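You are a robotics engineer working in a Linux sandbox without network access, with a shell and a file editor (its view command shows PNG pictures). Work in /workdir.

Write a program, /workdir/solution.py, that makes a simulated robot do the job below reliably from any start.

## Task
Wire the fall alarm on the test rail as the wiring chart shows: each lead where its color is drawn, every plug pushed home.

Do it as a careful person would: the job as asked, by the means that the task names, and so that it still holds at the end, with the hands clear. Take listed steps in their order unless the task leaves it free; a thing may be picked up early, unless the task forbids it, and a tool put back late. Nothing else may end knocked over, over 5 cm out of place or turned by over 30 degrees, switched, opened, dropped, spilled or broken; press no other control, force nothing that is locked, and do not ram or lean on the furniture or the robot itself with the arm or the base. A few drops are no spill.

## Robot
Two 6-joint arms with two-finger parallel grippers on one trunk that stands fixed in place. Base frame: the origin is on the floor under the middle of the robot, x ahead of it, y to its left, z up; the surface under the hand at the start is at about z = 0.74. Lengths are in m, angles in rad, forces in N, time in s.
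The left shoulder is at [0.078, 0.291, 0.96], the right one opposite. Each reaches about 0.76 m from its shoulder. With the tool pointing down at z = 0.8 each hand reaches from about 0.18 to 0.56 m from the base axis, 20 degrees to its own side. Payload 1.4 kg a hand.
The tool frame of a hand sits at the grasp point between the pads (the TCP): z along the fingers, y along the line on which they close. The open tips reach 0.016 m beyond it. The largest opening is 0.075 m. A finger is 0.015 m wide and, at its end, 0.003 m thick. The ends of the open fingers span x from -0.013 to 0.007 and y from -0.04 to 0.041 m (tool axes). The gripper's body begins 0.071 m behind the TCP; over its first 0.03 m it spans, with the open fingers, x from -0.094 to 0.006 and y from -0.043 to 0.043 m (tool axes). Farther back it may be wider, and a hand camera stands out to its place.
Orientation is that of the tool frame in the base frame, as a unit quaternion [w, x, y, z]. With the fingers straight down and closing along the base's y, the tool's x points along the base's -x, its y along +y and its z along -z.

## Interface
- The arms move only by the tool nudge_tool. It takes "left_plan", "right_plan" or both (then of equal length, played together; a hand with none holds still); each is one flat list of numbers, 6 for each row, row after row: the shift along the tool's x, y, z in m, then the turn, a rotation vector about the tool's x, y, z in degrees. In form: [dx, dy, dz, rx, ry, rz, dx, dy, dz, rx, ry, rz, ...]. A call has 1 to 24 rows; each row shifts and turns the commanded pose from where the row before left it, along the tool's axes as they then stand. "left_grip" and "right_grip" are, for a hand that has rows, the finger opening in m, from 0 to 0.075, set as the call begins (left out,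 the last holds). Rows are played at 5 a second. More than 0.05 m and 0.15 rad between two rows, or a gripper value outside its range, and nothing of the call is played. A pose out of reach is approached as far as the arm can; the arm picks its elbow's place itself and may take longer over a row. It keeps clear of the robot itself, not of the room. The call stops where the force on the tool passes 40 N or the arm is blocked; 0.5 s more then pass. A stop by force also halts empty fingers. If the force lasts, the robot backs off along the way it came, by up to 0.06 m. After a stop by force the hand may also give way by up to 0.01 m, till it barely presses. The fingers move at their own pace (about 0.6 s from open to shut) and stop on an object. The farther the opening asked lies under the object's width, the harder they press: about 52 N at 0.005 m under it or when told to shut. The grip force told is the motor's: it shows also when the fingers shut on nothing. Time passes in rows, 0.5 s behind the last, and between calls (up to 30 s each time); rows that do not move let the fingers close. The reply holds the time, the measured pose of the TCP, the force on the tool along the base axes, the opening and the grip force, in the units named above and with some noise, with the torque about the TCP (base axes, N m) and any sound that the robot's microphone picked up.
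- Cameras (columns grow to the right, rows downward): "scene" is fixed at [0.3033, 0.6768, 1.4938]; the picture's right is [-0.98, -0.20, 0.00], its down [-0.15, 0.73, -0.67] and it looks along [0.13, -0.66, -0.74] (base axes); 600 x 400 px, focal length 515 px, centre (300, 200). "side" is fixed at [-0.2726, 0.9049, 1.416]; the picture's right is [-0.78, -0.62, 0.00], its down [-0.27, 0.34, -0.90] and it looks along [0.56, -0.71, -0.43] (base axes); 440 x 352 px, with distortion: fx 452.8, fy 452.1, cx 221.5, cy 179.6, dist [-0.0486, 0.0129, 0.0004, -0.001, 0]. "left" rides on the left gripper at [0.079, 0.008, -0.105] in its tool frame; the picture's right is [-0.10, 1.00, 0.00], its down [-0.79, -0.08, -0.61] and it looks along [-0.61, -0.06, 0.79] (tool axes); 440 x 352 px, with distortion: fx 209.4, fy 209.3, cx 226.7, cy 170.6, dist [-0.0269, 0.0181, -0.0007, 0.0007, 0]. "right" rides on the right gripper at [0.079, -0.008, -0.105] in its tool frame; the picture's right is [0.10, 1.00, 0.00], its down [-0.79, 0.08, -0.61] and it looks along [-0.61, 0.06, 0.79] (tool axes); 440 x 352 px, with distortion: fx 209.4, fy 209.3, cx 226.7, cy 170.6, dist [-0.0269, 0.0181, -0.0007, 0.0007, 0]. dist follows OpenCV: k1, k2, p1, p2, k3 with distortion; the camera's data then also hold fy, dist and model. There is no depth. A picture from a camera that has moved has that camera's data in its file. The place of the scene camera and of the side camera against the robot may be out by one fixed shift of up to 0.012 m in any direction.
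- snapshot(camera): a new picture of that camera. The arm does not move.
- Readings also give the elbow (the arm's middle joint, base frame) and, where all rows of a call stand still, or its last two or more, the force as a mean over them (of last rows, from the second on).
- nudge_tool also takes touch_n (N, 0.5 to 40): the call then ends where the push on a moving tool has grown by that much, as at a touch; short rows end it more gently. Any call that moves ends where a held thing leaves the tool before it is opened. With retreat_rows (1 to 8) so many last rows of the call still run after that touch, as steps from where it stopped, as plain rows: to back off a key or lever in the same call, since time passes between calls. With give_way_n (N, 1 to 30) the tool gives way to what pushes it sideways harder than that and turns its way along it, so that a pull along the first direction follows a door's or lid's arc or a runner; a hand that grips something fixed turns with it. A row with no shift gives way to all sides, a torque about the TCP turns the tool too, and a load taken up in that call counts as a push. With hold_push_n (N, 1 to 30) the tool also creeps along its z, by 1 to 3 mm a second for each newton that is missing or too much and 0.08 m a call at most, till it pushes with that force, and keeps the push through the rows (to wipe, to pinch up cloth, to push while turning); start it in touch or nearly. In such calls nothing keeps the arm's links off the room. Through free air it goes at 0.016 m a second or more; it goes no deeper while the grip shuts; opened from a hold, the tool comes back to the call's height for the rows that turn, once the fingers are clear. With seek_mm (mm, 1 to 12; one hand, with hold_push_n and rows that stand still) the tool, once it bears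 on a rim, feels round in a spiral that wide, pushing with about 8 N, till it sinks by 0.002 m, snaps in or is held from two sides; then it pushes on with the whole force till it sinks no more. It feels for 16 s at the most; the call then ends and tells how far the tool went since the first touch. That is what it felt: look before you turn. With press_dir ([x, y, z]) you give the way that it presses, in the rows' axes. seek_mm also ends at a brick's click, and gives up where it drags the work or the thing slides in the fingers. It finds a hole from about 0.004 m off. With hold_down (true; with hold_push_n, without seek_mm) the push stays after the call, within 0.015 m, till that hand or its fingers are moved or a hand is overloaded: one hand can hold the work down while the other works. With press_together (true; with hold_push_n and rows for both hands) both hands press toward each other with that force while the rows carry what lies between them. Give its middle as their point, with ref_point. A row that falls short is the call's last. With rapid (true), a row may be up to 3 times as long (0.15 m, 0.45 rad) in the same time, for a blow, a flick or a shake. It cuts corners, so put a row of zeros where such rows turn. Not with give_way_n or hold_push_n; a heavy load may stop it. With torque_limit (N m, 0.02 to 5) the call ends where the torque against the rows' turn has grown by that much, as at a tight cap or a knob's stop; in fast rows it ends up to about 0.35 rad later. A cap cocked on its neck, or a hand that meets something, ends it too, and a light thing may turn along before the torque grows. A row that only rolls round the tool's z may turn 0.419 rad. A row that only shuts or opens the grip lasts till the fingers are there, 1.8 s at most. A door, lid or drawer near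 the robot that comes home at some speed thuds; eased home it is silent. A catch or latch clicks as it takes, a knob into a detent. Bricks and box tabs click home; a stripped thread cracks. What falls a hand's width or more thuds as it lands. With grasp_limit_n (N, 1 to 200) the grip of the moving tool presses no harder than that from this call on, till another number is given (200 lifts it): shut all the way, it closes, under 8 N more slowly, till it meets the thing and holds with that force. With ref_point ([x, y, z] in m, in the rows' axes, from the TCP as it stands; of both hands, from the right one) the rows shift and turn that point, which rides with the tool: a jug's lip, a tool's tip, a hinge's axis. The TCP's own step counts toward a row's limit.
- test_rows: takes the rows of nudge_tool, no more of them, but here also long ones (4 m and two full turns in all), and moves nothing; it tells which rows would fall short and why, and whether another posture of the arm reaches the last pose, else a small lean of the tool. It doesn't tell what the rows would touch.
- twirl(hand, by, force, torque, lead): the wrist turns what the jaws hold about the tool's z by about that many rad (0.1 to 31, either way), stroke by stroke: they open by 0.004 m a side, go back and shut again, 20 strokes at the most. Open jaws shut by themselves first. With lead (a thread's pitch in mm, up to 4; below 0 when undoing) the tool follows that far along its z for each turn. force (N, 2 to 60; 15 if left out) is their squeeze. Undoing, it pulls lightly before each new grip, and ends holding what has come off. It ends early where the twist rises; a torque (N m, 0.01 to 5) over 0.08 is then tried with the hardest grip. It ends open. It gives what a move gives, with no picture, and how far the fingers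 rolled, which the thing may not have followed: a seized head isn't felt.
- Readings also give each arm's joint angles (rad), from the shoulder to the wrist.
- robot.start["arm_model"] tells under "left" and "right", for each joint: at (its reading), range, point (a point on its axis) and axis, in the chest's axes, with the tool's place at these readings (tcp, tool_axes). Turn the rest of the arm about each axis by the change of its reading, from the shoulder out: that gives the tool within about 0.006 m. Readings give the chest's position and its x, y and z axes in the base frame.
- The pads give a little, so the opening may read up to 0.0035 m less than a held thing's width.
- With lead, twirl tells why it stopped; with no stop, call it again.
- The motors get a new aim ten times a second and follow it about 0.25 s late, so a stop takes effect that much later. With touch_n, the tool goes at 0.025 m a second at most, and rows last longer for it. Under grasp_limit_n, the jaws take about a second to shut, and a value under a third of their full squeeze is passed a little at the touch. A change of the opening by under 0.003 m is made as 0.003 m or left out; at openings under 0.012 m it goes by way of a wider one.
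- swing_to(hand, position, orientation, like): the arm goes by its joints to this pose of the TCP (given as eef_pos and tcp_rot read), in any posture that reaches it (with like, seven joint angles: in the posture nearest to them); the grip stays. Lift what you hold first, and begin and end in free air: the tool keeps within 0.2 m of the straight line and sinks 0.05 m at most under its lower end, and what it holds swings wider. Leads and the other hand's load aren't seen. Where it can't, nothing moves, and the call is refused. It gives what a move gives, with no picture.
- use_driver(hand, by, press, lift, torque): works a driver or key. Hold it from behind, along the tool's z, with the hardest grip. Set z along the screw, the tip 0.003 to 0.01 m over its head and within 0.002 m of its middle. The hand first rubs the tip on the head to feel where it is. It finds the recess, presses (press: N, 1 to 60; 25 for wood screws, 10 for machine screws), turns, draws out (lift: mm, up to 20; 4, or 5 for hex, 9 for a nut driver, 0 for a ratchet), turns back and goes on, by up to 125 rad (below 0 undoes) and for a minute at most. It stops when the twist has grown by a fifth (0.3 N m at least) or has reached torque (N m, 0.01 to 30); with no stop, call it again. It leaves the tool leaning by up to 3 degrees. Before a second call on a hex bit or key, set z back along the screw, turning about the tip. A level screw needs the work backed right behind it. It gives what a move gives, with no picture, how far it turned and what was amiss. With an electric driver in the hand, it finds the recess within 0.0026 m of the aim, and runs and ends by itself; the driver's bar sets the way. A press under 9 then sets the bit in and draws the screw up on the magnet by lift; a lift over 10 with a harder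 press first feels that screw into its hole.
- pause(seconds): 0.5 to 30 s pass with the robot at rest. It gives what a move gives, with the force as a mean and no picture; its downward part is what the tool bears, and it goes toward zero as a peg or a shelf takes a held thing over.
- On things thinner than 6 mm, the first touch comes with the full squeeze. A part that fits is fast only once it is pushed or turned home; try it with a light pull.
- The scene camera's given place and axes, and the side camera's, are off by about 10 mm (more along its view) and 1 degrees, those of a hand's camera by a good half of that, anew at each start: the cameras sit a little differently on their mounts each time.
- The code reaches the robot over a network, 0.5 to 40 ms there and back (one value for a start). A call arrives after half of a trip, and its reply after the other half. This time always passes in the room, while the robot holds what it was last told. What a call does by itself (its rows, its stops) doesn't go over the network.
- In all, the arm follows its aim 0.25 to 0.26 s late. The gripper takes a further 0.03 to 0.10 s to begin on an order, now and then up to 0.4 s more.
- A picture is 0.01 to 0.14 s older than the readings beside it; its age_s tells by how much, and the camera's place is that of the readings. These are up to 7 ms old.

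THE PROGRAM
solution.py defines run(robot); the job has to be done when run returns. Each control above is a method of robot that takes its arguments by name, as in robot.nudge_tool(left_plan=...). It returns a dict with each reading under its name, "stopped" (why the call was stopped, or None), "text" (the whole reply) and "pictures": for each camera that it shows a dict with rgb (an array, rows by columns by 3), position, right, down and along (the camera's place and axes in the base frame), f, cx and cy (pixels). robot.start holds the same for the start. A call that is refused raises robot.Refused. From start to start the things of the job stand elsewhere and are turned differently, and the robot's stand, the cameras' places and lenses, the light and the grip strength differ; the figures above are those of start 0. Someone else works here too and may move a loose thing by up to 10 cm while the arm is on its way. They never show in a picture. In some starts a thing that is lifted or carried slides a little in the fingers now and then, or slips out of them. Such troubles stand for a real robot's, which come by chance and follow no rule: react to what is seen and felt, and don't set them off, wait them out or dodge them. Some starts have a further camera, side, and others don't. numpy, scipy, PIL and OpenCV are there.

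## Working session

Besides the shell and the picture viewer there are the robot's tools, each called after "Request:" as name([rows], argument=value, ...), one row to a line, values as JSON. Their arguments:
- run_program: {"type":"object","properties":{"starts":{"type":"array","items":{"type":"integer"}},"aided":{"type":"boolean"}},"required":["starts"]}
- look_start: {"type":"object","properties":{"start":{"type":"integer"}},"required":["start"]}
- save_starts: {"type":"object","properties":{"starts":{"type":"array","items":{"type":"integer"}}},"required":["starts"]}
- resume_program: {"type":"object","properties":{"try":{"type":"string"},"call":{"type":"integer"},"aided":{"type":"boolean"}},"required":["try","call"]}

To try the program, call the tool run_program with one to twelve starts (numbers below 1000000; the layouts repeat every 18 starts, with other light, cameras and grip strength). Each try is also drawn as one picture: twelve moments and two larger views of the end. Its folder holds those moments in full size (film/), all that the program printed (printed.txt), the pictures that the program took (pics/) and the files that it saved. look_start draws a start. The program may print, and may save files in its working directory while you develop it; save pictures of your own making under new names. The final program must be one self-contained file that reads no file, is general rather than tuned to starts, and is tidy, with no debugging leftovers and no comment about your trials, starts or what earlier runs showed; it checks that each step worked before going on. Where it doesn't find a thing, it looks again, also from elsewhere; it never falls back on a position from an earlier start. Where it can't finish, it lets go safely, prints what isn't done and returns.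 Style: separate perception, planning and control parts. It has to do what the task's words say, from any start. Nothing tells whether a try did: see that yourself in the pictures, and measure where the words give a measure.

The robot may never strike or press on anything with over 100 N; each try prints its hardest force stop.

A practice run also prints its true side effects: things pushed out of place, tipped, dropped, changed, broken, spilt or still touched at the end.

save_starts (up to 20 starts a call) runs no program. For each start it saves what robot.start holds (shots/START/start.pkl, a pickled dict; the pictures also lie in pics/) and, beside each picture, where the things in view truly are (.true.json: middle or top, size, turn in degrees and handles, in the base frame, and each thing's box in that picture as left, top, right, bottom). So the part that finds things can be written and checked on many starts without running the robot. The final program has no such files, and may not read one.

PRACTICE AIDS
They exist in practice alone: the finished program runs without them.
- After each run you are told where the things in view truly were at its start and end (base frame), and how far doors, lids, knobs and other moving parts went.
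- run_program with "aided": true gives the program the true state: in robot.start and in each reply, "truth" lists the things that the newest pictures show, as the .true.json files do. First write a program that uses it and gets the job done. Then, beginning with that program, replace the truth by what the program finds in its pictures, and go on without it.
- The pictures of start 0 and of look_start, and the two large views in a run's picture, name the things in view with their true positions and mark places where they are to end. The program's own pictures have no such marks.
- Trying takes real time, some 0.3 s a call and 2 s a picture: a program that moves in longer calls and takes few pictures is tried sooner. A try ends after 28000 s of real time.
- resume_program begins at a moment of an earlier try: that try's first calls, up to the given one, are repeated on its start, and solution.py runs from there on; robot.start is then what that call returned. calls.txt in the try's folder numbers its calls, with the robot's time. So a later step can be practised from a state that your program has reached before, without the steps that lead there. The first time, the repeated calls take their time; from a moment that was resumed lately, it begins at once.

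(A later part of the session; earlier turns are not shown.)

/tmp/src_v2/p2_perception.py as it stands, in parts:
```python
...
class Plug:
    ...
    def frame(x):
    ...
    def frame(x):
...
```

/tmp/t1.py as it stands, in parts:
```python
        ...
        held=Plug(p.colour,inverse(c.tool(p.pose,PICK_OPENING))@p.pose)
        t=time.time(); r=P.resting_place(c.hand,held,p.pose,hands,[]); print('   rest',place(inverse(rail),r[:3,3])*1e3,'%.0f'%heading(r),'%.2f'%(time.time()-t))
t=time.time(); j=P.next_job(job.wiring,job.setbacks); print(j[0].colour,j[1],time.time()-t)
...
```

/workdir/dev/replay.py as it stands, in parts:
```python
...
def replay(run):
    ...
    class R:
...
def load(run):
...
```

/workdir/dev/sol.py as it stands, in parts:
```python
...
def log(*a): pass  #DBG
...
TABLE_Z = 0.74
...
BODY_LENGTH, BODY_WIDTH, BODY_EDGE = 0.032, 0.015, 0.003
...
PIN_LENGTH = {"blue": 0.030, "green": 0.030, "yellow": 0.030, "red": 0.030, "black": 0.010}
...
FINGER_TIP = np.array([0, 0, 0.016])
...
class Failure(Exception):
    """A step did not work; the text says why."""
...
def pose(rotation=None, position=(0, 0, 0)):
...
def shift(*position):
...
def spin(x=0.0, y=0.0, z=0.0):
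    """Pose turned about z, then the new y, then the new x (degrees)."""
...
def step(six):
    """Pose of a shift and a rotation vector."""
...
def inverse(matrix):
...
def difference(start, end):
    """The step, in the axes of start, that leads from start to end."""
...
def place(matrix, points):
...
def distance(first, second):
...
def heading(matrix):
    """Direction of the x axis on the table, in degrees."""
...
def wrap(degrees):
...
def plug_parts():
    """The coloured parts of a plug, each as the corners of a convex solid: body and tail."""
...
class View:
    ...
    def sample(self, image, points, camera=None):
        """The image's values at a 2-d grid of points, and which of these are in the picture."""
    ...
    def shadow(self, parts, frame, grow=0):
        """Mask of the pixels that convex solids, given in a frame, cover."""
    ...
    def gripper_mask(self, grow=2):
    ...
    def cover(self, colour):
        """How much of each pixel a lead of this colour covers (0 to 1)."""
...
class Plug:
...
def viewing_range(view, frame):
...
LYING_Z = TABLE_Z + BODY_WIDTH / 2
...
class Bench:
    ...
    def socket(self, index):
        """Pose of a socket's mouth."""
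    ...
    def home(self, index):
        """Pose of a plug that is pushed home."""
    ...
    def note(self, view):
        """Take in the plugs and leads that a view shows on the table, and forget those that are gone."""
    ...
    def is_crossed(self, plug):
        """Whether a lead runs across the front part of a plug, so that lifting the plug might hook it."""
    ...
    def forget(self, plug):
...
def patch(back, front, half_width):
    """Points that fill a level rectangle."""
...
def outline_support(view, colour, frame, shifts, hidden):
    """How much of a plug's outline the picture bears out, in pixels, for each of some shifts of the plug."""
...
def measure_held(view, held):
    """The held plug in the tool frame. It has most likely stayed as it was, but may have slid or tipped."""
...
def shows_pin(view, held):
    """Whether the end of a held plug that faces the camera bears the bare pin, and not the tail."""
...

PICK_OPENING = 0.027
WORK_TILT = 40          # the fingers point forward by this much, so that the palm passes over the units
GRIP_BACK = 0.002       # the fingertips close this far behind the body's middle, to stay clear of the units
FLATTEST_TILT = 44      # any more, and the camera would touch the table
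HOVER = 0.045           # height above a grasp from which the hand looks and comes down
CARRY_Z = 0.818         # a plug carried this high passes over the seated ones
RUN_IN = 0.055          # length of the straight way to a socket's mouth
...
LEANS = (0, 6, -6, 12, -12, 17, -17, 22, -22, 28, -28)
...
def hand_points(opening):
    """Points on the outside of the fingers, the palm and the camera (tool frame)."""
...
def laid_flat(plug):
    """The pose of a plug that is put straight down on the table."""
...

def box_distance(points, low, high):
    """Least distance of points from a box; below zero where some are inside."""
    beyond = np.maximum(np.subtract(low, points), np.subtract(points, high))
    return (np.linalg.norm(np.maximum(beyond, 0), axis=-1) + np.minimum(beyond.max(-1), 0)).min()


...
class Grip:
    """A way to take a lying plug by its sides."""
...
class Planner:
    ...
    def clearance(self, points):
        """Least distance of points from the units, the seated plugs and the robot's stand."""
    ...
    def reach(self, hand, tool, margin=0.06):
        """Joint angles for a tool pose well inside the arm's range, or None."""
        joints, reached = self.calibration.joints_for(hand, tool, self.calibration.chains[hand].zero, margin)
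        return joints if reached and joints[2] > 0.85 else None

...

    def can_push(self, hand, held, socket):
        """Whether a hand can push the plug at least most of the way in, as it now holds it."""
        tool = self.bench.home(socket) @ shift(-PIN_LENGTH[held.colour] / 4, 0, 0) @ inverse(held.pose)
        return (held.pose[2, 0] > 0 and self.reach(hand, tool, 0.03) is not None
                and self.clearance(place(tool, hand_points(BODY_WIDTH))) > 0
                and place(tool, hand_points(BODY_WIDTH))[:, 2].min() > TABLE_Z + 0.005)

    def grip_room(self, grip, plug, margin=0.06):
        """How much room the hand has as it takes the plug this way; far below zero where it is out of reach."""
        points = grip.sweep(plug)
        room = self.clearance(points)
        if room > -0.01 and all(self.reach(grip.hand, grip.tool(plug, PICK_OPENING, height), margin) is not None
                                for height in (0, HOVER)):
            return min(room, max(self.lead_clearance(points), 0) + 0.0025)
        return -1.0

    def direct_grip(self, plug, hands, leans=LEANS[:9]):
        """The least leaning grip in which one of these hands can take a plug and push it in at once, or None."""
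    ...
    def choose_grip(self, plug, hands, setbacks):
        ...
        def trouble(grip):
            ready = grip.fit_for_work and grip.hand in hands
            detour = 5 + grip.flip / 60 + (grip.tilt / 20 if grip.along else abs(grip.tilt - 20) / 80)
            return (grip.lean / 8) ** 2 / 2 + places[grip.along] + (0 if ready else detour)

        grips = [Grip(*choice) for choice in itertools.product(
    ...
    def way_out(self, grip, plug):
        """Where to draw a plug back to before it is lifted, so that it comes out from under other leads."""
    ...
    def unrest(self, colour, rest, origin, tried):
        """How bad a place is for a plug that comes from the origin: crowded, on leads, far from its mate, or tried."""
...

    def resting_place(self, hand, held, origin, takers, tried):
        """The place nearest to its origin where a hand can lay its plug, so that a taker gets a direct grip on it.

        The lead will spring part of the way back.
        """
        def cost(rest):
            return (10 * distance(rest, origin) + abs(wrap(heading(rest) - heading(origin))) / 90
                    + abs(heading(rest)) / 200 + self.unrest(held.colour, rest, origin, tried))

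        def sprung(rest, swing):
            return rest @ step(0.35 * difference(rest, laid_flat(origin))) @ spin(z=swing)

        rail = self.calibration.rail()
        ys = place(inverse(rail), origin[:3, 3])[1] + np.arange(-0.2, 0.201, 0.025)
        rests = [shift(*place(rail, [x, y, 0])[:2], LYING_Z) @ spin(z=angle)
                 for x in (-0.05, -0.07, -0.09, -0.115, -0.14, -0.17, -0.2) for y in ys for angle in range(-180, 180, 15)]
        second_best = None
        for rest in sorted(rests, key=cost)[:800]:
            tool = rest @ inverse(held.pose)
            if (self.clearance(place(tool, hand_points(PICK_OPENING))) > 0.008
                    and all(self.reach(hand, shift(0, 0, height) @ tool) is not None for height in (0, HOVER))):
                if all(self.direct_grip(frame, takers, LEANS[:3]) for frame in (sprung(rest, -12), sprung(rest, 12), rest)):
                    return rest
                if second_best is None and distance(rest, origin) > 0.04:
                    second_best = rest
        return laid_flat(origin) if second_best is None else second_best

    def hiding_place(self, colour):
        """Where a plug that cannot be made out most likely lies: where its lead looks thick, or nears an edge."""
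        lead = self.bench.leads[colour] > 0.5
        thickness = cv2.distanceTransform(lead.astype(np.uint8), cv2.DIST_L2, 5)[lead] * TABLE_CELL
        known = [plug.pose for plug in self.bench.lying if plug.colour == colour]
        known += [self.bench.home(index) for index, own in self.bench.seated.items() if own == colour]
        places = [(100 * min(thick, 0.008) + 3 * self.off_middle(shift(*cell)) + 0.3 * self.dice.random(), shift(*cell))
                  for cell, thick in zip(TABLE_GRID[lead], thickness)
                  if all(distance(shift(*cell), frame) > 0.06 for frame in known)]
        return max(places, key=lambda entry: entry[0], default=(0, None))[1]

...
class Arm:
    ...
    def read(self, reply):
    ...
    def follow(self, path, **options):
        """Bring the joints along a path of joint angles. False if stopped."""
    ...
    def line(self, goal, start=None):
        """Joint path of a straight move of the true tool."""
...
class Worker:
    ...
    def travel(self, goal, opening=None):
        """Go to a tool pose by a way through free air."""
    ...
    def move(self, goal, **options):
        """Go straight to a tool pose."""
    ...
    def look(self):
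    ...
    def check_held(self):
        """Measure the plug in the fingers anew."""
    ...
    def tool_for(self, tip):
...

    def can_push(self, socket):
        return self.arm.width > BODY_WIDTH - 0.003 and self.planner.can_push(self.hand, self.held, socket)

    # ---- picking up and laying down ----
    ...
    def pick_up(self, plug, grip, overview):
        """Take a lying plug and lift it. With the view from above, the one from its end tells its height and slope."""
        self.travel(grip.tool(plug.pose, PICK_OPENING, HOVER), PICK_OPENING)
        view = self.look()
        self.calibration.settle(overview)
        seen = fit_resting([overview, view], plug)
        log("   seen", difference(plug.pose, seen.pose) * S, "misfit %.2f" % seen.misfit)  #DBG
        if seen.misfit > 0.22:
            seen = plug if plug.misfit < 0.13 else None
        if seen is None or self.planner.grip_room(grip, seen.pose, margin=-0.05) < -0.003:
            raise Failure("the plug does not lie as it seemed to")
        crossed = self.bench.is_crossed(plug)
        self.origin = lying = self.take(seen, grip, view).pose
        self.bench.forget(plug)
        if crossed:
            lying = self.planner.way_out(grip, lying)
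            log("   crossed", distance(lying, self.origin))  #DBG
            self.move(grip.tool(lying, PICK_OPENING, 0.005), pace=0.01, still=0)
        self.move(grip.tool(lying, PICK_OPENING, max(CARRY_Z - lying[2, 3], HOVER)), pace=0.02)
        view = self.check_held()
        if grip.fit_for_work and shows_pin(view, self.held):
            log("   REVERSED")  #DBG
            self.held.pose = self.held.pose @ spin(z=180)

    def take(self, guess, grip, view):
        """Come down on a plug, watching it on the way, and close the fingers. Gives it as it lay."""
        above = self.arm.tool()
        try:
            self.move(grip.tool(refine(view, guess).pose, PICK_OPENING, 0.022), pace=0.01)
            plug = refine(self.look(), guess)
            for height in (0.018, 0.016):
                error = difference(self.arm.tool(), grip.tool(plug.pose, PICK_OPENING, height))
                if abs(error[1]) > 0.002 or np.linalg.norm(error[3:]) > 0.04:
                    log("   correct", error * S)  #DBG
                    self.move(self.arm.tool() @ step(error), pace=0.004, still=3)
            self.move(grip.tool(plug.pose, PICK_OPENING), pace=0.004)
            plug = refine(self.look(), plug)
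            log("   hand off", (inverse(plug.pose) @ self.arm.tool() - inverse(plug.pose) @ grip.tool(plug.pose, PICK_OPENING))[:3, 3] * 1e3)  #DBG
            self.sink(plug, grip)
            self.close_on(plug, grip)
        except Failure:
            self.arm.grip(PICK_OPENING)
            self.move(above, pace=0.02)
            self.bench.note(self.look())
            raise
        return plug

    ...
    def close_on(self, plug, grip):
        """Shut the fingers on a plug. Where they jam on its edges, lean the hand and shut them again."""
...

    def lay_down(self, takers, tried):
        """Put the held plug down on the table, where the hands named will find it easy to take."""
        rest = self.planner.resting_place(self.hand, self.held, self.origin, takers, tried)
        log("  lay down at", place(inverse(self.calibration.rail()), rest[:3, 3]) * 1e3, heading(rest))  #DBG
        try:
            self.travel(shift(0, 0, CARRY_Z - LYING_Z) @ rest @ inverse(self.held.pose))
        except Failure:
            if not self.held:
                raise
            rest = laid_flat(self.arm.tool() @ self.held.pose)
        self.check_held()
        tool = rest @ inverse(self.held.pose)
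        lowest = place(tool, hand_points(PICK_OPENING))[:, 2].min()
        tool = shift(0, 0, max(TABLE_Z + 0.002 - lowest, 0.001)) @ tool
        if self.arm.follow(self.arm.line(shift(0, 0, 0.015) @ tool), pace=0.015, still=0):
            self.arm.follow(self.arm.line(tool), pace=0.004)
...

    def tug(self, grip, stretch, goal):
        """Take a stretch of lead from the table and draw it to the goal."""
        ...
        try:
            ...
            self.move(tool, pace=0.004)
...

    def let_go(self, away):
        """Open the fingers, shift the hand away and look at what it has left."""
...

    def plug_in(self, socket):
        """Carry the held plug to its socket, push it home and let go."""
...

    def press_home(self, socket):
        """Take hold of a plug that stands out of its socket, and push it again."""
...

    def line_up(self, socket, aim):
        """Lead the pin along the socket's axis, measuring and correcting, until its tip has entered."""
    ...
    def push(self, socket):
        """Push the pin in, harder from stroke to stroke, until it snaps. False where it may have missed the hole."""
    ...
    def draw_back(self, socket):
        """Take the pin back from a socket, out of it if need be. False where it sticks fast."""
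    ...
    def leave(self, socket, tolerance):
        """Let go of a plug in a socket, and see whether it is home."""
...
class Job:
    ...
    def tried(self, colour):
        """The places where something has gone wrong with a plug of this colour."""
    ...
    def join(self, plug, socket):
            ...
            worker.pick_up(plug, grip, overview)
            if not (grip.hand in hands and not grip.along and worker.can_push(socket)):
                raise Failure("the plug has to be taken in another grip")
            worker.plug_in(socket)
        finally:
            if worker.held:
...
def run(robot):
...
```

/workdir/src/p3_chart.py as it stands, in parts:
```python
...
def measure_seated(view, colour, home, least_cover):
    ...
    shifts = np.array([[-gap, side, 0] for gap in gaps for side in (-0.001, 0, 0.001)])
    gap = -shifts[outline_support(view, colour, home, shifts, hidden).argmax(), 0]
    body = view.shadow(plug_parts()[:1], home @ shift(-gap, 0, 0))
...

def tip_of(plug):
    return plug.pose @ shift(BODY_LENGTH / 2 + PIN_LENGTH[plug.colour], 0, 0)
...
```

```bash
cd /workdir; cat dev/replay.py; cat dev/ends.py; cat runs/0{19,21}*/log.txt | grep "   held" | sed 's/.*misfit \([0-9.]*\).*/\1/' | awk '{b=int($1*10); h[b]++} END{for(i=0;i<=10;i++) printf "%d:%d ",i,h[i]; print h[90]}'; grep -h -B0 "   held" runs/0{19,21}*/log.txt | awk '{split($0,a,"misfit "); if (a[2]+0>=0.55) print}' | head -40
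```

```text
"""replay a logged run through its own solution.py; gives the fits made (kept in runs/X/fits.pkl)"""
import sys,pickle,types,numpy as np
sys.path.insert(0,'/workdir/dev')
def replay(run):
    L=pickle.load(open(f'/workdir/runs/{run}/log.pkl','rb'))
    src=open(f'/workdir/runs/{run}/solution.py').read().split('# ---- dev only')[0]
    m=types.ModuleType('old'); sys.modules['old']=m; exec(src,m.__dict__)
    class R:
        start=L[0][2]; Refused=RuntimeError; i=0
        def __getattr__(s,name):
            def f(**kw):
                R.i+=1; assert L[R.i][0]==name,(R.i,name); return L[R.i][2]
            return f
    rec=[]
    def snap(v): return dict(hand=v.hand,i=v.index,joints=v.joints,opening=v.opening,pose=v.pose.copy(),tool=v.tool.copy(),marks=len(v.marks))
    pic=m.Arm.picture
    def picture(s): v=pic(s); v.index=R.i; return v
    m.Arm.picture=picture
    def hook(cls,name,f):
        old=getattr(cls,name)
        def g(s,*a,**k): return f(old,s,*a,**k)
        setattr(cls,name,g)
    ctx={}
    def join(old,s,plug,socket,*a): ctx.update(join=R.i,socket=socket,colour=plug.colour,target=plug.pose.copy()); return old(s,plug,socket,*a)
    hook(m.Job,'join',join)
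    def look(old,s,*a,**k):
        v=old(s,*a,**k); held=s.held
        rec.append(dict(kind='look',view=snap(v),held=None if held is None else held.pose.copy(),rail=s.calibration.rail(),seated=dict(s.bench.seated),lying=[(p.colour,p.pose.copy()) for p in s.bench.lying],**ctx)); return v
    hook(m.Worker,'look',look)
    if hasattr(m,'fit_edges'):
        fe=m.fit_edges
        def fit_edges(views,plug,*a,**k):
            p=fe(views,plug,*a,**k); rec[-1].setdefault('fits',[]).append((plug.pose.copy(),p.pose.copy(),p.misfit,[snap(v) for v in (views if isinstance(views,list) else [views])])); return p
        m.fit_edges=fit_edges
    if hasattr(m,'fit_resting'):
        fr=m.fit_resting
        def fit_resting(views,plug):
            p=fr(views,plug); rec[-1]['rest']=(plug.pose.copy(),p.pose.copy(),p.misfit,[snap(v) for v in views]); return p
        m.fit_resting=fit_resting
    try: m.run(R())
    except (IndexError,AssertionError) as e: print('replay ended',R.i,repr(e))
    pickle.dump(rec,open(f'/workdir/runs/{run}/fits.pkl','wb'))
def load(run):
    import sol
    L=pickle.load(open(f'/workdir/runs/{run}/log.pkl','rb')); rec=pickle.load(open(f'/workdir/runs/{run}/fits.pkl','rb'))
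    def view(s):
        v=sol.View(s['hand'],L[s['i']][2]['pictures'][s['hand']],s['joints'],s['opening']); v.pose=s['pose']; v.tool=s['tool']; v.index=s['i']; return v
    return rec,view
def crop(v,frames,centre=None,size=(110,100),z=3,text='',colour=None):
    import sol,cv2
    c=v.project(frames[0][:3,3]) if centre is None else centre
    o=np.round(c-np.array(size)/2).astype(int); M=np.array([[z,0,-o[0]*z+(z-1)/2],[0,z,-o[1]*z+(z-1)/2]],float)
    im=cv2.warpAffine(np.clip(v.rgb,0,255).astype(np.uint8),M,(size[0]*z,size[1]*z),flags=cv2.INTER_CUBIC)
    for F,col in zip(frames,((255,0,255),(0,255,255),(255,255,255))):
        for part in sol.plug_parts()[:1]+([sol.pin_part(colour)] if colour else []):
            px=v.project(sol.place(F,part))@M[:,:2].T+M[:,2]
            cv2.polylines(im,[cv2.convexHull(np.round(px*8).astype(np.int32))],True,col,1,cv2.LINE_AA,3)
    im=np.ascontiguousarray(im[::-1,::-1]); cv2.putText(im,text,(2,12),0,0.45,(255,255,255),1); return im
def sheet(ims,cols=4,out='/workdir/v/m.png'):
    import cv2
    ims=ims+[np.zeros_like(ims[0])]*(-len(ims)%cols)
    cv2.imwrite(out,np.vstack([np.hstack(ims[i:i+cols]) for i in range(0,len(ims),cols)])[...,::-1])
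if __name__=='__main__':
    for r in sys.argv[1:]: replay(r)
"""ends.py RUN..: true x (mm short of home), z of each seated plug over time (aided runs)"""
import sys,pickle,numpy as np
Y=np.array([365,270,156,110,64,-64,-110,-156,-280,-405])
for run in sys.argv[1:]:
    L=pickle.load(open(f'/workdir/runs/{run}/log.pkl','rb')); H={}
    T=[(i,t) for i,(_,_,r) in enumerate(L) for t in r.get('truth') or [] if t['name'].endswith('plug') and .775<t['centre'][2]<.785 and t['centre'][0]>.44 and abs(t['yaw']+90)<8]
    full=max(t['centre'][0] for i,t in T); full=.48 if full<.5 else .53
    b=[t['centre'][1] for i,t in T if t['name'][:4]=='blue' and t['centre'][0]>full-.002]; y0=max(b)-.365
    for i,t in T:
        k=int(np.abs(Y/1e3+y0-t['centre'][1]).argmin()); g=round((full-.01*(t['name'][:3]=='bla')-t['centre'][0])*1e3)
        if g<25 and (not H.setdefault(k,[]) or H[k][-1][1]!=g): H[k].append((i,g))
    print(run[-7:],' '.join('%d:%s'%(k,'>'.join('%d'%g for i,g in v if g<19)) for k,v in sorted(H.items())))
0:20 1:436 2:164 3:87 4:42 5:10 6:4 7:2 8:3 9:0 10:0 1
133    held [-0.   0.1  0.   0.2 -0.   0.2] misfit 9.00 width 0.0025
444    held [ 0.1  0.  -0.2 -0.   0.   0.1] misfit 0.82 width 0.0049
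446    held [ 0.2  0.1 -0.1  0.1  0.  -0.1] misfit 0.80 width 0.0049
377    held [ 0.3  0.2 -0.3  0.3  0.3  0. ] misfit 0.70 width 0.0140
395    held [0.2 0.1 0.1 0.1 0.1 0.1] misfit 0.65 width 0.0140
400    held [ 0.2 -0.3  0.1  0.1 -0.   0.2] misfit 0.60 width 0.0140
219    held [ 0.   0.3 -0.8  0.3 -0.1  0.1] misfit 0.84 width 0.0138
510    held [ 0.2 -0.6 -0.2 -0.3 -0.   0.2] misfit 0.57 width 0.0140
519    held [ 0.3  0.6 -0.1  0.  -0.  -0.2] misfit 0.55 width 0.0140
563    held [-0.  -0.1  0.3  0.5  0.1 -0.2] misfit 0.60 width 0.0140
644    held [ 0.6 -0.6  0.2 -0.6  0.   0.4] misfit 0.56 width 0.0140
730    held [ 0.3  0.1 -0.1  0.1  0.  -0.1] misfit 0.56 width 0.0140
166    held [ 0.3  0.1  0.   0.3  0.  -0.1] misfit 0.67 width 0.0140
89    held [-0.6 -0.2 -0.8 -0.1  0.1 -0. ] misfit 0.75 width 0.0138
```

```bash
cd /workdir; python3 - <<'E'
p='dev/replay.py'; s=open(p).read()
s=s.replace("    try: m.run(R())","""    if hasattr(m,'measure_seated'):
        ms=m.measure_seated
        def measure_seated(view,colour,home,*a):
            g=ms(view,colour,home,*a); rec[-1].setdefault('seat',[]).append((colour,home.copy(),g)); return g
        m.measure_seated=measure_seated
    try: m.run(R())""")
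open(p,'w').write(s)
E
(python3 dev/replay.py 021_start34 021_start28 > /tmp/rp1.txt 2>&1; python3 dev/replay.py 019_start28 019_start34 >> /tmp/rp1.txt 2>&1) &
python3 - <<'E'
p='/workdir/src/p5_planning.py'; s=open(p).read()
s=s.replace("""PICK_OPENING = 0.027
""","""PICK_OPENING = 0.027
LOOSE_OPENING = 0.018   # the fingers slide on a plug, but do not let it swing round
""")
s=s.replace("""def box_distance(points""","""def tilt_of(held):
    \"\"\"The hand's tilt while the plug in it is level; over 90 degrees where the fingers point at its tail.\"\"\"
    return np.degrees(np.arctan2(held[2, 0], -held[0, 0])) % 360


def levelled(held):
    \"\"\"A plug's pose in the fingers once it is set on the table, which rights one that has tipped too far.\"\"\"
    tilt = wrap(tilt_of(held) - 90)
    excess = np.copysign(max(90 - FLATTEST_TILT - abs(tilt), 0), tilt)
    return shift(*held[:3, 3]) @ spin(y=excess) @ pose(held[:3, :3])


def box_distance(points""")
s=s.replace("""        return joints if reached and joints[2] > 0.85 else None""","""        return joints if reached and joints[2] > 0.55 + 5 * margin else None""")
s=s.replace("""        return (held.pose[2, 0] > 0 and self.reach(hand, tool, 0.03) is not None
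""","""        return (held.misfit < 0.65 and tilt_of(held.pose) < 90 and self.reach(hand, tool, 0.025) is not None
""")
s=s.replace("""            ready = grip.fit_for_work and grip.hand in hands
            detour = 5 + grip.flip / 60 + (grip.tilt / 20 if grip.along else abs(grip.tilt - 20) / 80)
            return (grip.lean / 8) ** 2 / 2 + places[grip.along] + (0 if ready else detour)
""","""            detour = 7 + grip.flip / 60 + (grip.tilt / 20 if grip.along else abs(grip.tilt - 20) / 80)
            if grip.hand in hands and not grip.flip and grip.along <= 0:
                detour = 0 if grip.fit_for_work else detour - 4
            return (grip.lean / 8) ** 2 / 2 + places[grip.along] + detour
""")
old=s[s.index("    def resting_place(self"):s.index("    def hiding_place(self")]
new='''    def resting_places(self, hand, held, origin, tried):
        """The places where a hand can set its plug down, the best first: near to its origin, and in the open."""
        def cost(rest):
            return (10 * distance(rest, origin) + abs(wrap(heading(rest) - heading(origin))) / 90
                    + abs(heading(rest)) / 200 + self.unrest(held.colour, rest, origin, tried))

        rail = self.calibration.rail()
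        ys = place(inverse(rail), origin[:3, 3])[1] + np.arange(-0.2, 0.201, 0.025)
        rests = [shift(*place(rail, [x, y, 0])[:2], LYING_Z) @ spin(z=angle) for y in ys
                 for x in (-0.05, -0.07, -0.09, -0.115, -0.14, -0.17, -0.2) for angle in range(-180, 180, 15)]
        for rest in sorted(rests, key=cost)[:800]:
            tool = rest @ inverse(levelled(held.pose))
            if (self.clearance(place(tool, hand_points(PICK_OPENING))) > 0.008
                    and all(self.reach(hand, shift(0, 0, height) @ tool) is not None for height in (0, HOVER))):
                yield rest

    def place_to_regrip(self, hand, held, origin, tried):
        """Where a hand can set its plug down and tilt over into the work grip, or None."""
        return next((rest for rest in self.resting_places(hand, held, origin, tried)
                     if all(self.grip_room(Grip(hand), rest @ spin(z=swing)) > 0.006 for swing in (-6, 6))), None)

    def place_to_leave(self, hand, held, origin, takers, tried):
        """Where a hand can leave its plug, so that a taker gets a direct grip on it once the lead has sprung back."""
        def sprung(rest, swing):
            return rest @ step(0.35 * difference(rest, laid_flat(origin))) @ spin(z=swing)

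        second_best = None
        for rest in self.resting_places(hand, held, origin, tried):
            if all(self.direct_grip(frame, takers, LEANS[:3]) for frame in (sprung(rest, -12), sprung(rest, 12), rest)):
                return rest
            if second_best is None and distance(rest, origin) > 0.04:
                second_best = rest
        return laid_flat(origin) if second_best is None else second_best

'''
s=s.replace(old,new)
open(p,'w').write(s)

p='/workdir/src/p7_job.py'; s=open(p).read()
old=s[s.index("    def lay_down(self"):s.index("    def tug(self")]
new='''    def set_down(self, rest):
        """Carry the held plug to a place and lower it onto the table. Gives where it has come to lie."""
        log("  lay down at", place(inverse(self.calibration.rail()), rest[:3, 3]) * 1e3, "%.0f" % heading(rest))  #DBG
        try:
            self.travel(shift(0, 0, CARRY_Z - LYING_Z) @ rest @ inverse(levelled(self.held.pose)))
        except Failure:
            if not self.held:
                raise
            rest = laid_flat(self.arm.tool() @ self.held.pose)
        self.check_held()
        tool = rest @ inverse(levelled(self.held.pose))
        lowest = place(tool, hand_points(PICK_OPENING))[:, 2].min()
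        tool = shift(0, 0, max(TABLE_Z + 0.002 - lowest, 0.001)) @ tool
        if self.arm.follow(self.arm.line(shift(0, 0, 0.025) @ tool), pace=0.015, still=0):
            self.arm.follow(self.arm.line(tool), pace=0.005)
        plug, self.held = Plug(self.held.colour, rest, 0.1, 0.5), None
        self.bench.lying.append(plug)
        return plug

    def lay_down(self, takers, tried):
        """Leave the held plug on the table, where the hands named will find it easy to take."""
        self.set_down(self.planner.place_to_leave(self.hand, self.held, self.origin, takers, tried))
        self.bench.note(self.let_go(shift(0, 0, HOVER + 0.015)))

    def regrip(self, tried):
        """Set the held plug down, loosen the fingers, and tilt the hand over into the work grip."""
        loosely_held = self.holds_body() and tilt_of(self.held.pose) < 90
        rest = self.planner.place_to_regrip(self.hand, self.held, self.origin, tried) if loosely_held else None
        if rest is None:
            raise Failure("the plug has to be taken in another grip")
        log("  REGRIP")  #DBG
        plug, grip = self.set_down(rest), Grip(self.hand)
        try:
            self.arm.grip(LOOSE_OPENING)
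            self.move(grip.tool(plug.pose, LOOSE_OPENING), pace=0.004)
            view = self.look()
            seen = measure_held(view, Plug(plug.colour, inverse(view.tool) @ plug.pose))
            log("   loose", difference(plug.pose, view.tool @ seen.pose) * S, "misfit %.2f width %.4f" % (seen.misfit, self.arm.width))  #DBG
            if seen.misfit < 0.6:
                plug.pose = view.tool @ seen.pose
            self.move(grip.tool(plug.pose, LOOSE_OPENING), pace=0.004)
            self.close_on(plug, grip)
        except Failure:
            self.bench.note(self.let_go(shift(0, 0, HOVER + 0.015)))
            raise
        self.origin = plug.pose
        self.lift(plug, grip, plug.pose)

'''
s=s.replace(old,new)
s=s.replace("""    def can_push(self, socket):
        return self.arm.width > BODY_WIDTH - 0.003 and self.planner.can_push(self.hand, self.held, socket)
""","""    def holds_body(self):
        return self.arm.width > BODY_WIDTH - 0.003

    def can_push(self, socket):
        return self.holds_body() and self.planner.can_push(self.hand, self.held, socket)
""")
old=s[s.index("        crossed = self.bench.is_crossed(plug)"):s.index("    def take(self")]
new='''        crossed = self.bench.is_crossed(plug)
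        self.origin = lying = self.take(seen, grip, view).pose
        if crossed:
            lying = self.planner.way_out(grip, lying)
            log("   crossed", distance(lying, self.origin))  #DBG
            self.move(grip.tool(lying, PICK_OPENING, 0.005), pace=0.01, still=0)
        view = self.lift(plug, grip, lying)
        if grip.fit_for_work and self.held.misfit < 0.5 and shows_pin(view, self.held):
            log("   REVERSED")  #DBG
            self.held.pose = self.held.pose @ spin(z=180)

    def lift(self, plug, grip, frame):
        """Lift the plug that has just been taken from a place, and measure it in the fingers."""
        self.bench.forget(plug)
        self.move(grip.tool(frame, PICK_OPENING, max(CARRY_Z - frame[2, 3], HOVER)), pace=0.02)
        return self.check_held()

'''
s=s.replace(old,new)
old=s[s.index("    def plug_in(self"):s.index("    def press_home(self")]
new='''    def deliver(self, socket, tried):
        """Bring the held plug into its socket. It is taken anew where it does not sit right in the fingers."""
        for regrips_left in (3, 2, 1, 0):
            if self.can_push(socket) and self.plug_in(socket):
                return
            if regrips_left:
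                self.regrip(tried)
        raise Failure("the plug does not stay right in the fingers")

    def plug_in(self, socket):
        """Carry the held plug to its socket, push it home and let go. False where it has moved in the fingers."""
        mouth = self.bench.socket(socket)
        self.travel(self.tool_for(shift(0, 0, CARRY_Z - mouth[2, 3]) @ mouth @ shift(-RUN_IN, 0, 0)))
        self.origin = self.arm.tool() @ self.held.pose
        for aim in self.AIMS:
            self.check_held()
            if not self.can_push(socket):
                return False
            self.line_up(socket, aim)
            if self.push(socket) or not self.draw_back(socket):
                self.leave(socket, self.PLAIN_GAP if self.arm.snapped else -np.inf)
                return True
        raise Failure("the plug does not find its socket")

'''
s=s.replace(old,new)
s=s.replace("""            if not (grip.hand in hands and not grip.along and worker.can_push(socket)):
                raise Failure("the plug has to be taken in another grip")
            worker.plug_in(socket)
""","""            if grip.hand not in hands:
                raise Failure("the plug has to be taken by the other hand")
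            worker.deliver(socket, self.tried(plug.colour))
""")
open(p,'w').write(s)
E
dev/build.sh dev; python3 dev/lint.py dev/sol.py | grep -v "unused local"; python3 - <<'E'
import sys; sys.path.insert(0,'/workdir/dev')
from sol import *
plug=shift(.4,0,LYING_Z)@spin(z=20)
for t,f in ((40,0),(0,0),(20,180),(40,180)):
    g=Grip('left',t,0,f); h=inverse(g.tool(plug,.027))@plug
    for p in (0,-25,25):
        hh=h@spin(y=p); print(t,f,p,'%.0f %.0f'%(tilt_of(hh),tilt_of(levelled(hh))))
E
```

```text
attr? start 1438
attr? start 1923
attr? Refused 1476
attr? nudge_tool 1475
attr? start 1923
attr? snapshot 1551
long 671 122
long 943 121
long 1512 121
40 0 0 40 40
40 0 -25 15 15
40 0 25 65 44
0 0 0 0 0
0 0 -25 335 335
0 0 25 25 25
20 180 0 200 200
20 180 -25 225 225
20 180 25 175 175
40 180 0 220 220
40 180 -25 245 245
40 180 25 195 195
```

```bash
cd /workdir; python3 - <<'E'
p='/workdir/src/p5_planning.py'; s=open(p).read()
old=s[s.index("def tilt_of(held)"):s.index("def box_distance(points")]
new='''def is_flipped(held):
    """Whether the fingers point at the tail of the plug in them, and not at its pin."""
    return held[0, 0] > 0


def levelled(held):
    """A plug's pose in the fingers once it is set on the table, which rights one that has tipped too far."""
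    tilt = np.degrees(np.arctan(-held[2, 0] / held[0, 0]))
    return shift(*held[:3, 3]) @ spin(y=min(FLATTEST_TILT - tilt, 0)) @ pose(held[:3, :3])


'''
s=s.replace(old,new)
s=s.replace("tilt_of(held.pose) < 90 and self.reach","not is_flipped(held.pose) and self.reach")
open(p,'w').write(s)
p='/workdir/src/p7_job.py'; s=open(p).read()
s=s.replace("""        loosely_held = self.holds_body() and tilt_of(self.held.pose) < 90
        rest = self.planner.place_to_regrip(self.hand, self.held, self.origin, tried) if loosely_held else None
""","""        rest = None
        if self.holds_body() and not is_flipped(self.held.pose):
            rest = self.planner.place_to_regrip(self.hand, self.held, self.origin, tried)
""")
open(p,'w').write(s)
E
dev/build.sh dev; python3 - <<'E'
import sys; sys.path.insert(0,'/workdir/dev')
from sol import *
plug=shift(.4,0,LYING_Z)@spin(z=20)
T=lambda h:np.degrees(np.arctan(-h[2,0]/h[0,0]))
for t,f in ((40,0),(0,0),(20,180),(40,180)):
    g=Grip('left',t,0,f); h=inverse(g.tool(plug,.027))@plug
    print(t,f,[('%.0f %.0f'%(T(h@spin(y=p)),T(levelled(h@spin(y=p)))),bool(is_flipped(h@spin(y=p)))) for p in (0,-25,25)])
E
sed -i 's/r=P.resting_place(c.hand,held,p.pose,hands,\[\])/r=P.place_to_regrip(c.hand,held,p.pose,[])/' /tmp/t1.py; python3 /tmp/t1.py | sed -n '1,/---/p' | grep -vE "tug" | head -23; cat /tmp/rp1.txt; ls runs/021_start34
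```

```text
40 0 [('40 40', False), ('15 15', False), ('65 44', False)]
0 0 [('0 0', False), ('-25 -25', False), ('25 25', False)]
20 180 [('20 20', True), ('45 44', True), ('-5 -5', True)]
40 180 [('40 40', True), ('65 44', True), ('15 15', True)]
[ 0.5 -0.   0.8]
blue [-235.2   53.3  -32. ] -65 ('left', 0) 0.00 ('left', 40, 0, 0, 0.0) 0.01 False
   rest [-140.   103.3  -32. ] -60 0.66
blue [-189.8   74.   -32. ] -65 ('left', 0) 0.00 ('left', 40, 0, 0, 0.0) 0.00 False
   rest [-200.   99.  -32.] -60 0.65
green [-87.1 177.  -32. ] -79 ('left', 0) 0.00 ('left', 40, 0, 0, 0.0) 0.00 False
   rest [-90. 177. -32.] -75 0.63
green [-38.2 186.9 -32. ] -79 ('left', 6) 0.01 ('left', 40, 6, 0, 0.0) 0.01 False
   rest [-50.  211.9 -32. ] -75 0.63
yellow [-232.8  -67.7  -32. ] 91 ('right', 0) 0.01 ('right', 40, 0, 0, 0.0) 0.01 False
   rest [-140.   -92.7  -32. ] 90 0.66
yellow [-183.2  -67.1  -32. ] 91 ('right', 0) 0.01 ('right', 40, 0, 0, 0.0) 0.01 False
   rest [-170.   -67.1  -32. ] 90 0.67
red [-101.3  -19.4  -32. ] -62 ('right', 0) 0.00 ('right', 40, 0, 0, 0.0) 0.00 False
   rest [-90.  -44.4 -32. ] -60 0.68
red [-57.5   2.1 -32. ] -61 ('right', 6) 0.01 ('right', 40, 6, 0, 0.0) 0.01 False
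   rest [-50.    2.1 -32. ] -45 0.68
black [ -96.8 -235.   -32. ] 84 ('right', 0) 0.00 ('right', 40, 0, 0, 0.0) 0.01 False
   rest [-115. -235.  -32.] 75 0.64
black [ -46.5 -240.3  -32. ] 84 ('right', 0) 0.00 ('right', 40, 0, 0, 0.0) 0.01 False
   rest [ -50.  -240.3  -32. ] 75 0.64
green 1 0.22597169876098633
blue [0.2 0.2] 0.012021780014038086
calls.txt
film
film.png
log.pkl
log.txt
pics
printed.txt
solution.py
```

```bash
cd /workdir; for r in runs/021*; do grep -E "push|left [0-9] " $r/log.txt | awk '/push/{last=$0} /left/{n=split(last,a,"room "); split(last,b,"["); split(b[2],c," "); printf "%s:%s/%s ", $3,c[1],a[2]}'; echo; done; cat /tmp/rp1.txt; ls runs/*/fits.pkl -la | tail -4
```

```text
left:/ left:/ left:/ left:/ left:/ left:/ 1:28.8/16.1 left:28.8/16.1 left:28.8/16.1 left:28.8/16.1 left:28.8/16.1 left:28.8/16.1 3:29.3/8.2 left:29.3/8.2 9:8.6/14.1 7:9.6/7.3 left:9.6/7.3 left:9.6/7.3 left:9.6/7.3 left:9.6/7.3 left:9.6/7.3 left:9.6/7.3 left:9.6/7.3 left:9.6/7.3 6:29./9.8 left:29./9.8 left:29./9.8 left:29./9.8 left:29./9.8 left:29./9.8 left:29./9.8 left:29./9.8 left:29./9.8 left:29./9.8 left:29./9.8 left:29./9.8 left:29./9.8 left:29./9.8 left:29./9.8 left:29./9.8 left:29./9.8 left:29./9.8 left:29./9.8 left:29./9.8 left:29./9.8 left:29./9.8 left:29./9.8 left:29./9.8 left:29./9.8 left:29./9.8 left:29./9.8 left:29./9.8 2:29.3/9.5 left:29.3/9.5 left:29.3/9.5 left:29.3/9.5 left:29.3/9.5 left:29.3/9.5 left:29.3/9.5 left:29.3/9.5 left:29.3/9.5 left:29.3/9.5 0:30.3/13.0 left:30.3/13.0 left:30.3/13.0 left:30.3/13.0 8:31.6/13.5 5:30.5/8.3 4:30.5/6.6 left:30.5/6.6 left:30.5/6.6 
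left:/ left:/ left:/ left:/ left:/ left:/ left:/ left:/ left:/ left:/ left:/ left:/ left:/ left:/ left:/ 5:30.2/7.4 4:29.2/10.6 left:29.2/10.6 left:29.2/10.6 left:29.2/10.6 left:29.2/10.6 left:29.2/10.6 left:29.2/10.6 7:11.3/7.2 9:9.7/10.5 left:9.7/10.5 left:9.7/10.5 left:9.7/10.5 left:9.7/10.5 left:9.7/10.5 left:9.7/10.5 left:9.7/10.5 left:9.7/10.5 left:9.7/10.5 left:9.7/10.5 left:9.7/10.5 left:9.7/10.5 left:9.7/10.5 left:9.7/10.5 left:-1.9/13.5 left:-1.9/13.5 left:-1.9/13.5 6:36.6/13.2 left:36.6/13.2 left:36.6/13.2 left:36.6/13.2 left:36.6/13.2 left:36.6/13.2 left:36.6/13.2 left:36.6/13.2 left:36.6/13.2 left:36.6/13.2 left:36.6/13.2 left:36.6/13.2 left:36.6/13.2 left:36.6/13.2 left:36.6/13.2 left:36.6/13.2 left:36.6/13.2 left:36.6/13.2 left:36.6/13.2 left:36.6/13.2 8:32.1/10.3 left:32.1/10.3 left:32.1/10.3 left:32.1/10.3 left:32.1/10.3 left:32.1/10.3 left:32.1/10.3 left:32.1/10.3 left:32.1/10.3 left:0.9/27.1 left:0.9/27.1 left:0.9/27.1 3:31.4/8.7 left:31.4/8.7 left:31.4/8.7 left:31.4/8.7 left:31.4/8.7 left:31.4/8.7 left:31.4/8.7 left:31.4/8.7 left:31.4/8.7 left:31.4/8.7 1:31./11.4 left:31./11.4 left:31./11.4 left:31./11.4 left:31./11.4 left:31./11.4 left:31./11.4 left:31./11.4 left:31./11.4 left:31./11.4 2:29.5/9.3 left:29.5/9.3 left:29.5/9.3 left:29.5/9.3 left:29.5/9.3 left:29.5/9.3 left:29.5/9.3 left:29.5/9.3 left:29.5/9.3 left:29.5/9.3 0:28.5/14.2 left:28.5/14.2 left:28.5/14.2 left:28.5/14.2 
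left:/ left:/ left:/ left:/ left:/ left:/ left:/ left:/ left:/ left:/ left:/ 1:28.5/12.9 left:28.5/12.9 left:28.5/12.9 left:28.5/12.9 left:28.5/12.9 left:28.5/12.9 left:28.5/12.9 left:28.5/12.9 left:28.5/12.9 left:28.5/12.9 left:28.5/12.9 left:28.5/12.9 left:28.5/12.9 left:28.5/12.9 left:28.5/12.9 9:9.8/13.4 7:10.1/7.6 5:30.6/8.1 4:28.5/9.7 left:28.5/9.7 left:28.5/9.7 left:28.5/9.7 left:28.5/9.7 left:28.5/9.7 left:28.5/9.7 left:28.5/9.7 left:28.5/9.7 left:28.5/9.7 left:28.5/9.7 left:28.5/9.7 left:28.5/9.7 left:28.5/9.7 left:28.5/9.7 left:28.5/9.7 left:28.5/9.7 left:28.5/9.7 3:31.9/3.1 left:31.9/3.1 left:31.9/3.1 left:31.9/3.1 left:31.9/3.1 left:31.9/3.1 left:31.9/3.1 left:31.9/3.1 left:31.9/3.1 left:31.9/3.1 0:29.4/11.6 left:29.4/11.6 left:29.4/11.6 left:29.4/11.6 left:29.4/11.6 left:29.4/11.6 left:29.4/11.6 left:29.4/11.6 left:29.4/11.6 left:29.4/11.6 left:29.4/11.6 2:22.1/0.6 left:22.1/0.6 left:22.1/0.6 left:22.1/0.6 left:22.1/0.6 2:38.6/0.9 left:38.6/0.9 2:31.3/1.8 left:31.3/1.8 left:31.3/1.8 left:31.3/1.8 left:31.3/1.8 left:31.3/1.8 left:31.3/1.8 left:31.3/1.8 6:29.1/12.0 8:28.3/12.7 left:28.3/12.7 left:28.3/12.7 
-rw-r--r-- 1 agent agent 355190 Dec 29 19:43 runs/019_start31/fits.pkl
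-rw-r--r-- 1 agent agent 298298 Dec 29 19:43 runs/019_start32/fits.pkl
-rw-r--r-- 1 agent agent 477756 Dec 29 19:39 runs/019_start34/fits.pkl
-rw-r--r-- 1 agent agent 256557 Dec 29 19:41 runs/019_start35/fits.pkl
```

```bash
cd /workdir; python3 - <<'E'
p='/workdir/src/p5_planning.py'; s=open(p).read()
old=s[s.index("    def can_push(self"):s.index("    def grip_room(self")]
new='''    def can_push(self, hand, held, socket):
        """Whether a hand holds a plug well, and such that it has the room and the reach to push it home."""
        tool = self.bench.home(socket) @ inverse(held.pose)
        along, _, up = place(inverse(held.pose), FINGER_TIP)
        points = place(tool, hand_points(BODY_WIDTH))
        return (held.misfit < 0.65 and not is_flipped(held.pose) and held.pose[2, 0] > np.sin(np.radians(27))
                and along > -0.011 and up < 0.006 and self.reach(hand, tool, 0.025) is not None
                and self.clearance(points) > 0.001 and points[:, 2].min() > TABLE_Z + 0.005)

'''
s=s.replace(old,new)
open(p,'w').write(s)
E
dev/build.sh dev; sleep 200; cat /tmp/rp1.txt; ls -la runs/021*/fits.pkl; cat > /tmp/g1.py <<'E'
import sys,pickle,numpy as np
sys.path.insert(0,'/workdir/dev')
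from replay import load
import sol; from sol import *
for run in sys.argv[1:]:
    rec,view=load(run); out=[]
    for r in rec:
        if r['held'] is not None:
            a,_,u=place(inverse(r['held']),FINGER_TIP)*1e3; out.append((a,u,np.degrees(np.arcsin(r['held'][2,0]))))
    o=np.array(out); o=o[o[:,2]>25]; print(np.percentile(o,[0,5,50,95,100],axis=0).round(1).T)
E
python3 /tmp/g1.py 021_start34 019_start31 019_start32
```

```text
failures [(' taken in another grip', 'green'), (' taken in another grip', 'green'), (' taken in another grip', 'red'), (' taken in another grip', 'yellow'), (' taken in another grip', 'yellow'), ('s moved in the fingers', 'green'), (' taken in another grip', 'green'), ('no longer where it was', 'blue'), (' taken in another grip', 'red'), (' taken in another grip', 'red')] {2: 2} t=1055
failures [(' taken in another grip', 'red'), ('no longer where it was', 'red'), (' taken in another grip', 'red'), ('ot lie as it seemed to', 'red'), ('ot lie as it seemed to', 'red'), (' drawn out by its lead', 'red'), (' taken in another grip', 'red')] {} t=872
Not done: socket 6 has no plug
failures [('no longer where it was', 'red'), ('ot lie as it seemed to', 'red'), ('he fingers are held up', 'black'), ('he fingers are held up', 'black'), ('no longer where it was', 'black'), ('he fingers are held up', 'red'), ('he fingers are held up', 'black'), ('no longer where it was', 'yellow'), ('ot lie as it seemed to', 'black'), ('he fingers are held up', 'black'), ('ot lie as it seemed to', 'black'), ('ot lie as it seemed to', 'black'), ('s have missed the plug', 'black')] {} t=1067
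Not done: the plug in socket 5 is not home
failures [('he fingers are held up', 'red'), ('e plug is out of reach', 'black'), ('e plug is out of reach', 'black'), ('no longer where it was', 'red'), ('e right arm is blocked', 'red'), ('he fingers are held up', 'red'), ('no longer where it was', 'black'), ('es not find its socket', 'yellow'), ('es not find its socket', 'yellow')] {8: 1, 4: 3} t=1530
-rw-r--r-- 1 agent agent 287174 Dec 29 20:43 runs/021_start28/fits.pkl
-rw-r--r-- 1 agent agent 390692 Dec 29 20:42 runs/021_start34/fits.pkl
[[-6.8 -4.1 -1.2  3.2  3.9]
 [-2.3 -1.8 -0.3  6.5  7.6]
 [28.2 28.8 39.9 41.8 42.2]]
[[-4.9 -4.5 -2.4  1.3  2. ]
 [-5.3 -4.8 -0.8  1.1  1.9]
 [38.5 38.7 40.2 44.5 46.1]]
[[-5.  -4.2 -2.3 -0.1  0.1]
 [-2.7 -1.7 -0.2  1.1  2.1]
 [33.7 36.9 39.8 41.  41.4]]
```

```bash
cd /workdir; cat > /tmp/g2.py <<'E'
import sys,pickle,numpy as np
sys.path.insert(0,'/workdir/dev')
from replay import load
import sol; from sol import *
def new(view,colour,home,k):
    hidden=view.gripper_mask(0)
    gaps=np.arange(-0.003,PIN_LENGTH[colour],0.0005)
    shifts=np.array([[-gap,side,0] for gap in gaps for side in (-0.002,-0.001,0,0.001,0.002)])
    pts=place(home,patch(-0.013,0.013,0.004)+shifts[:,None])
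    fill=view.sample(view.cover(colour),pts)[0].mean(1)
    sup=outline_support(view,colour,home,shifts,hidden)
    sup=sup*(fill>k*fill.max())
    i=sup.argmax(); return -shifts[i,0],fill[i],fill.max()
for run in sys.argv[1:]:
    rec,view=load(run); L=pickle.load(open(f'/workdir/runs/{run}/log.pkl','rb')); out=[]
    for r in rec:
        for colour,home,g in r.get('seat',[]):
            if g is None: continue
            v=view(r['view']); i=r['view']['i']
            T=[t for j in range(i,max(i-1,0),-1) for t in L[j][2].get('truth') or [] if t['name']==colour+' plug' and abs(t['centre'][1]-home[1,3])<.012 and t['centre'][2]>.77]
            full=(.48 if home[0,3]<.49 else .53)-.01*(colour=='black')
            tg=(full-T[0]['centre'][0])*1e3 if T else np.nan
            n=new(v,colour,home,0.8)
            out.append((i,colour[:3],tg,g*1e3,n[0]*1e3,n[1],n[2]))
    print(run,len(out))
    for o in out:
        if not(abs(o[2]-o[3])<1.6 and abs(o[2]-o[4])<1.6): print('  %d %s true %.1f old %.1f new %.1f fill %.2f max %.2f'%o)
E
python3 /tmp/g2.py 021_start34 021_start28 019_start28 019_start34
```

```text
021_start34 22
  363 gre true 0.0 old -1.5 new -2.0 fill 1.00 max 1.00
  427 blu true 23.0 old 3.5 new -3.0 fill 0.16 max 0.96
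  459 blu true 0.0 old -2.5 new -3.0 fill 1.00 max 1.00
021_start28 20
  436 yel true 0.0 old -2.5 new -3.0 fill 1.00 max 1.00
  468 yel true 0.0 old -2.5 new -3.0 fill 1.00 max 1.00
019_start28 9
  550 bla true 1.0 old -1.5 new -0.5 fill 1.00 max 1.00
019_start34 24
  816 yel true 17.0 old 8.5 new 8.5 fill 1.00 max 1.00
  837 yel true 16.0 old 14.0 new 10.5 fill 1.00 max 1.00
  844 red true 0.0 old -2.5 new -2.5 fill 1.00 max 1.00
```

```bash
cd /workdir; sed -i 's/sup=sup\*(fill>k\*fill.max())/sup=np.where(fill>=k*fill.max(),sup,-1e9)/; s/(-0.002,-0.001,0,0.001,0.002)/(-0.001,0,0.001)/' /tmp/g2.py; python3 /tmp/g2.py 021_start34 021_start28 019_start28 019_start34
python3 - <<'E'
p='/workdir/src/p3_chart.py'; s=open(p).read()
old=s[s.index("    gap = -shifts[outline_support(view, colour, home"):s.index("def tip_of(plug)")]
new='''    bodies = place(home, patch(-0.013, 0.013, 0.004) + shifts[:, None])
    covers = view.sample(np.where(hidden, np.float32(0.5), view.cover(colour)), bodies)[0].mean(1)
    best = np.where(covers >= 0.8 * covers.max(), outline_support(view, colour, home, shifts, hidden), -np.inf).argmax()
    body = view.shadow(plug_parts()[:1], home @ shift(*shifts[best]))
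    log("   seated? gap %.1f fill %.2f range %.2f" % (-shifts[best, 0] * 1e3, view.cover(colour)[body & ~hidden].mean(), viewing_range(view, home)))  #DBG
    return -shifts[best, 0] if view.cover(colour)[body & ~hidden].mean() > least_cover else np.inf


'''
s=s.replace(old,new)
open(p,'w').write(s)
E
dev/build.sh dev; cat >> /tmp/g2.py <<'E'
    print([round(measure_seated(view(r['view']),c,h,0.3)*1e3,1) for r in rec for c,h,g in r.get('seat',[]) if g is not None])
E
python3 /tmp/g2.py 021_start34 | tail -1
```

```text
021_start34 22
  427 blu true 23.0 old 3.5 new 23.0 fill 0.86 max 0.88
  459 blu true 0.0 old -2.5 new -2.5 fill 1.00 max 1.00
021_start28 20
  436 yel true 0.0 old -2.5 new -2.5 fill 1.00 max 1.00
  468 yel true 0.0 old -2.5 new -2.5 fill 1.00 max 1.00
019_start28 9
  550 bla true 1.0 old -1.5 new -1.5 fill 1.00 max 1.00
019_start34 24
  816 yel true 17.0 old 8.5 new 8.5 fill 1.00 max 1.00
  837 yel true 16.0 old 14.0 new 14.0 fill 1.00 max 1.00
  844 red true 0.0 old -2.5 new -2.5 fill 1.00 max 1.00
[np.float64(0.0), np.float64(-1.5), np.float64(-0.5), np.float64(-1.0), np.float64(0.5), np.float64(-1.5), np.float64(-1.0), np.float64(23.0), np.float64(12.5), np.float64(-2.5), np.float64(0.5), np.float64(-1.0), np.float64(-1.0), np.float64(-1.0), np.float64(-1.0), np.float64(-1.5), np.float64(0.0), np.float64(-0.5), np.float64(-0.5), np.float64(-1.0), np.float64(-1.5), np.float64(-1.5)]
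```

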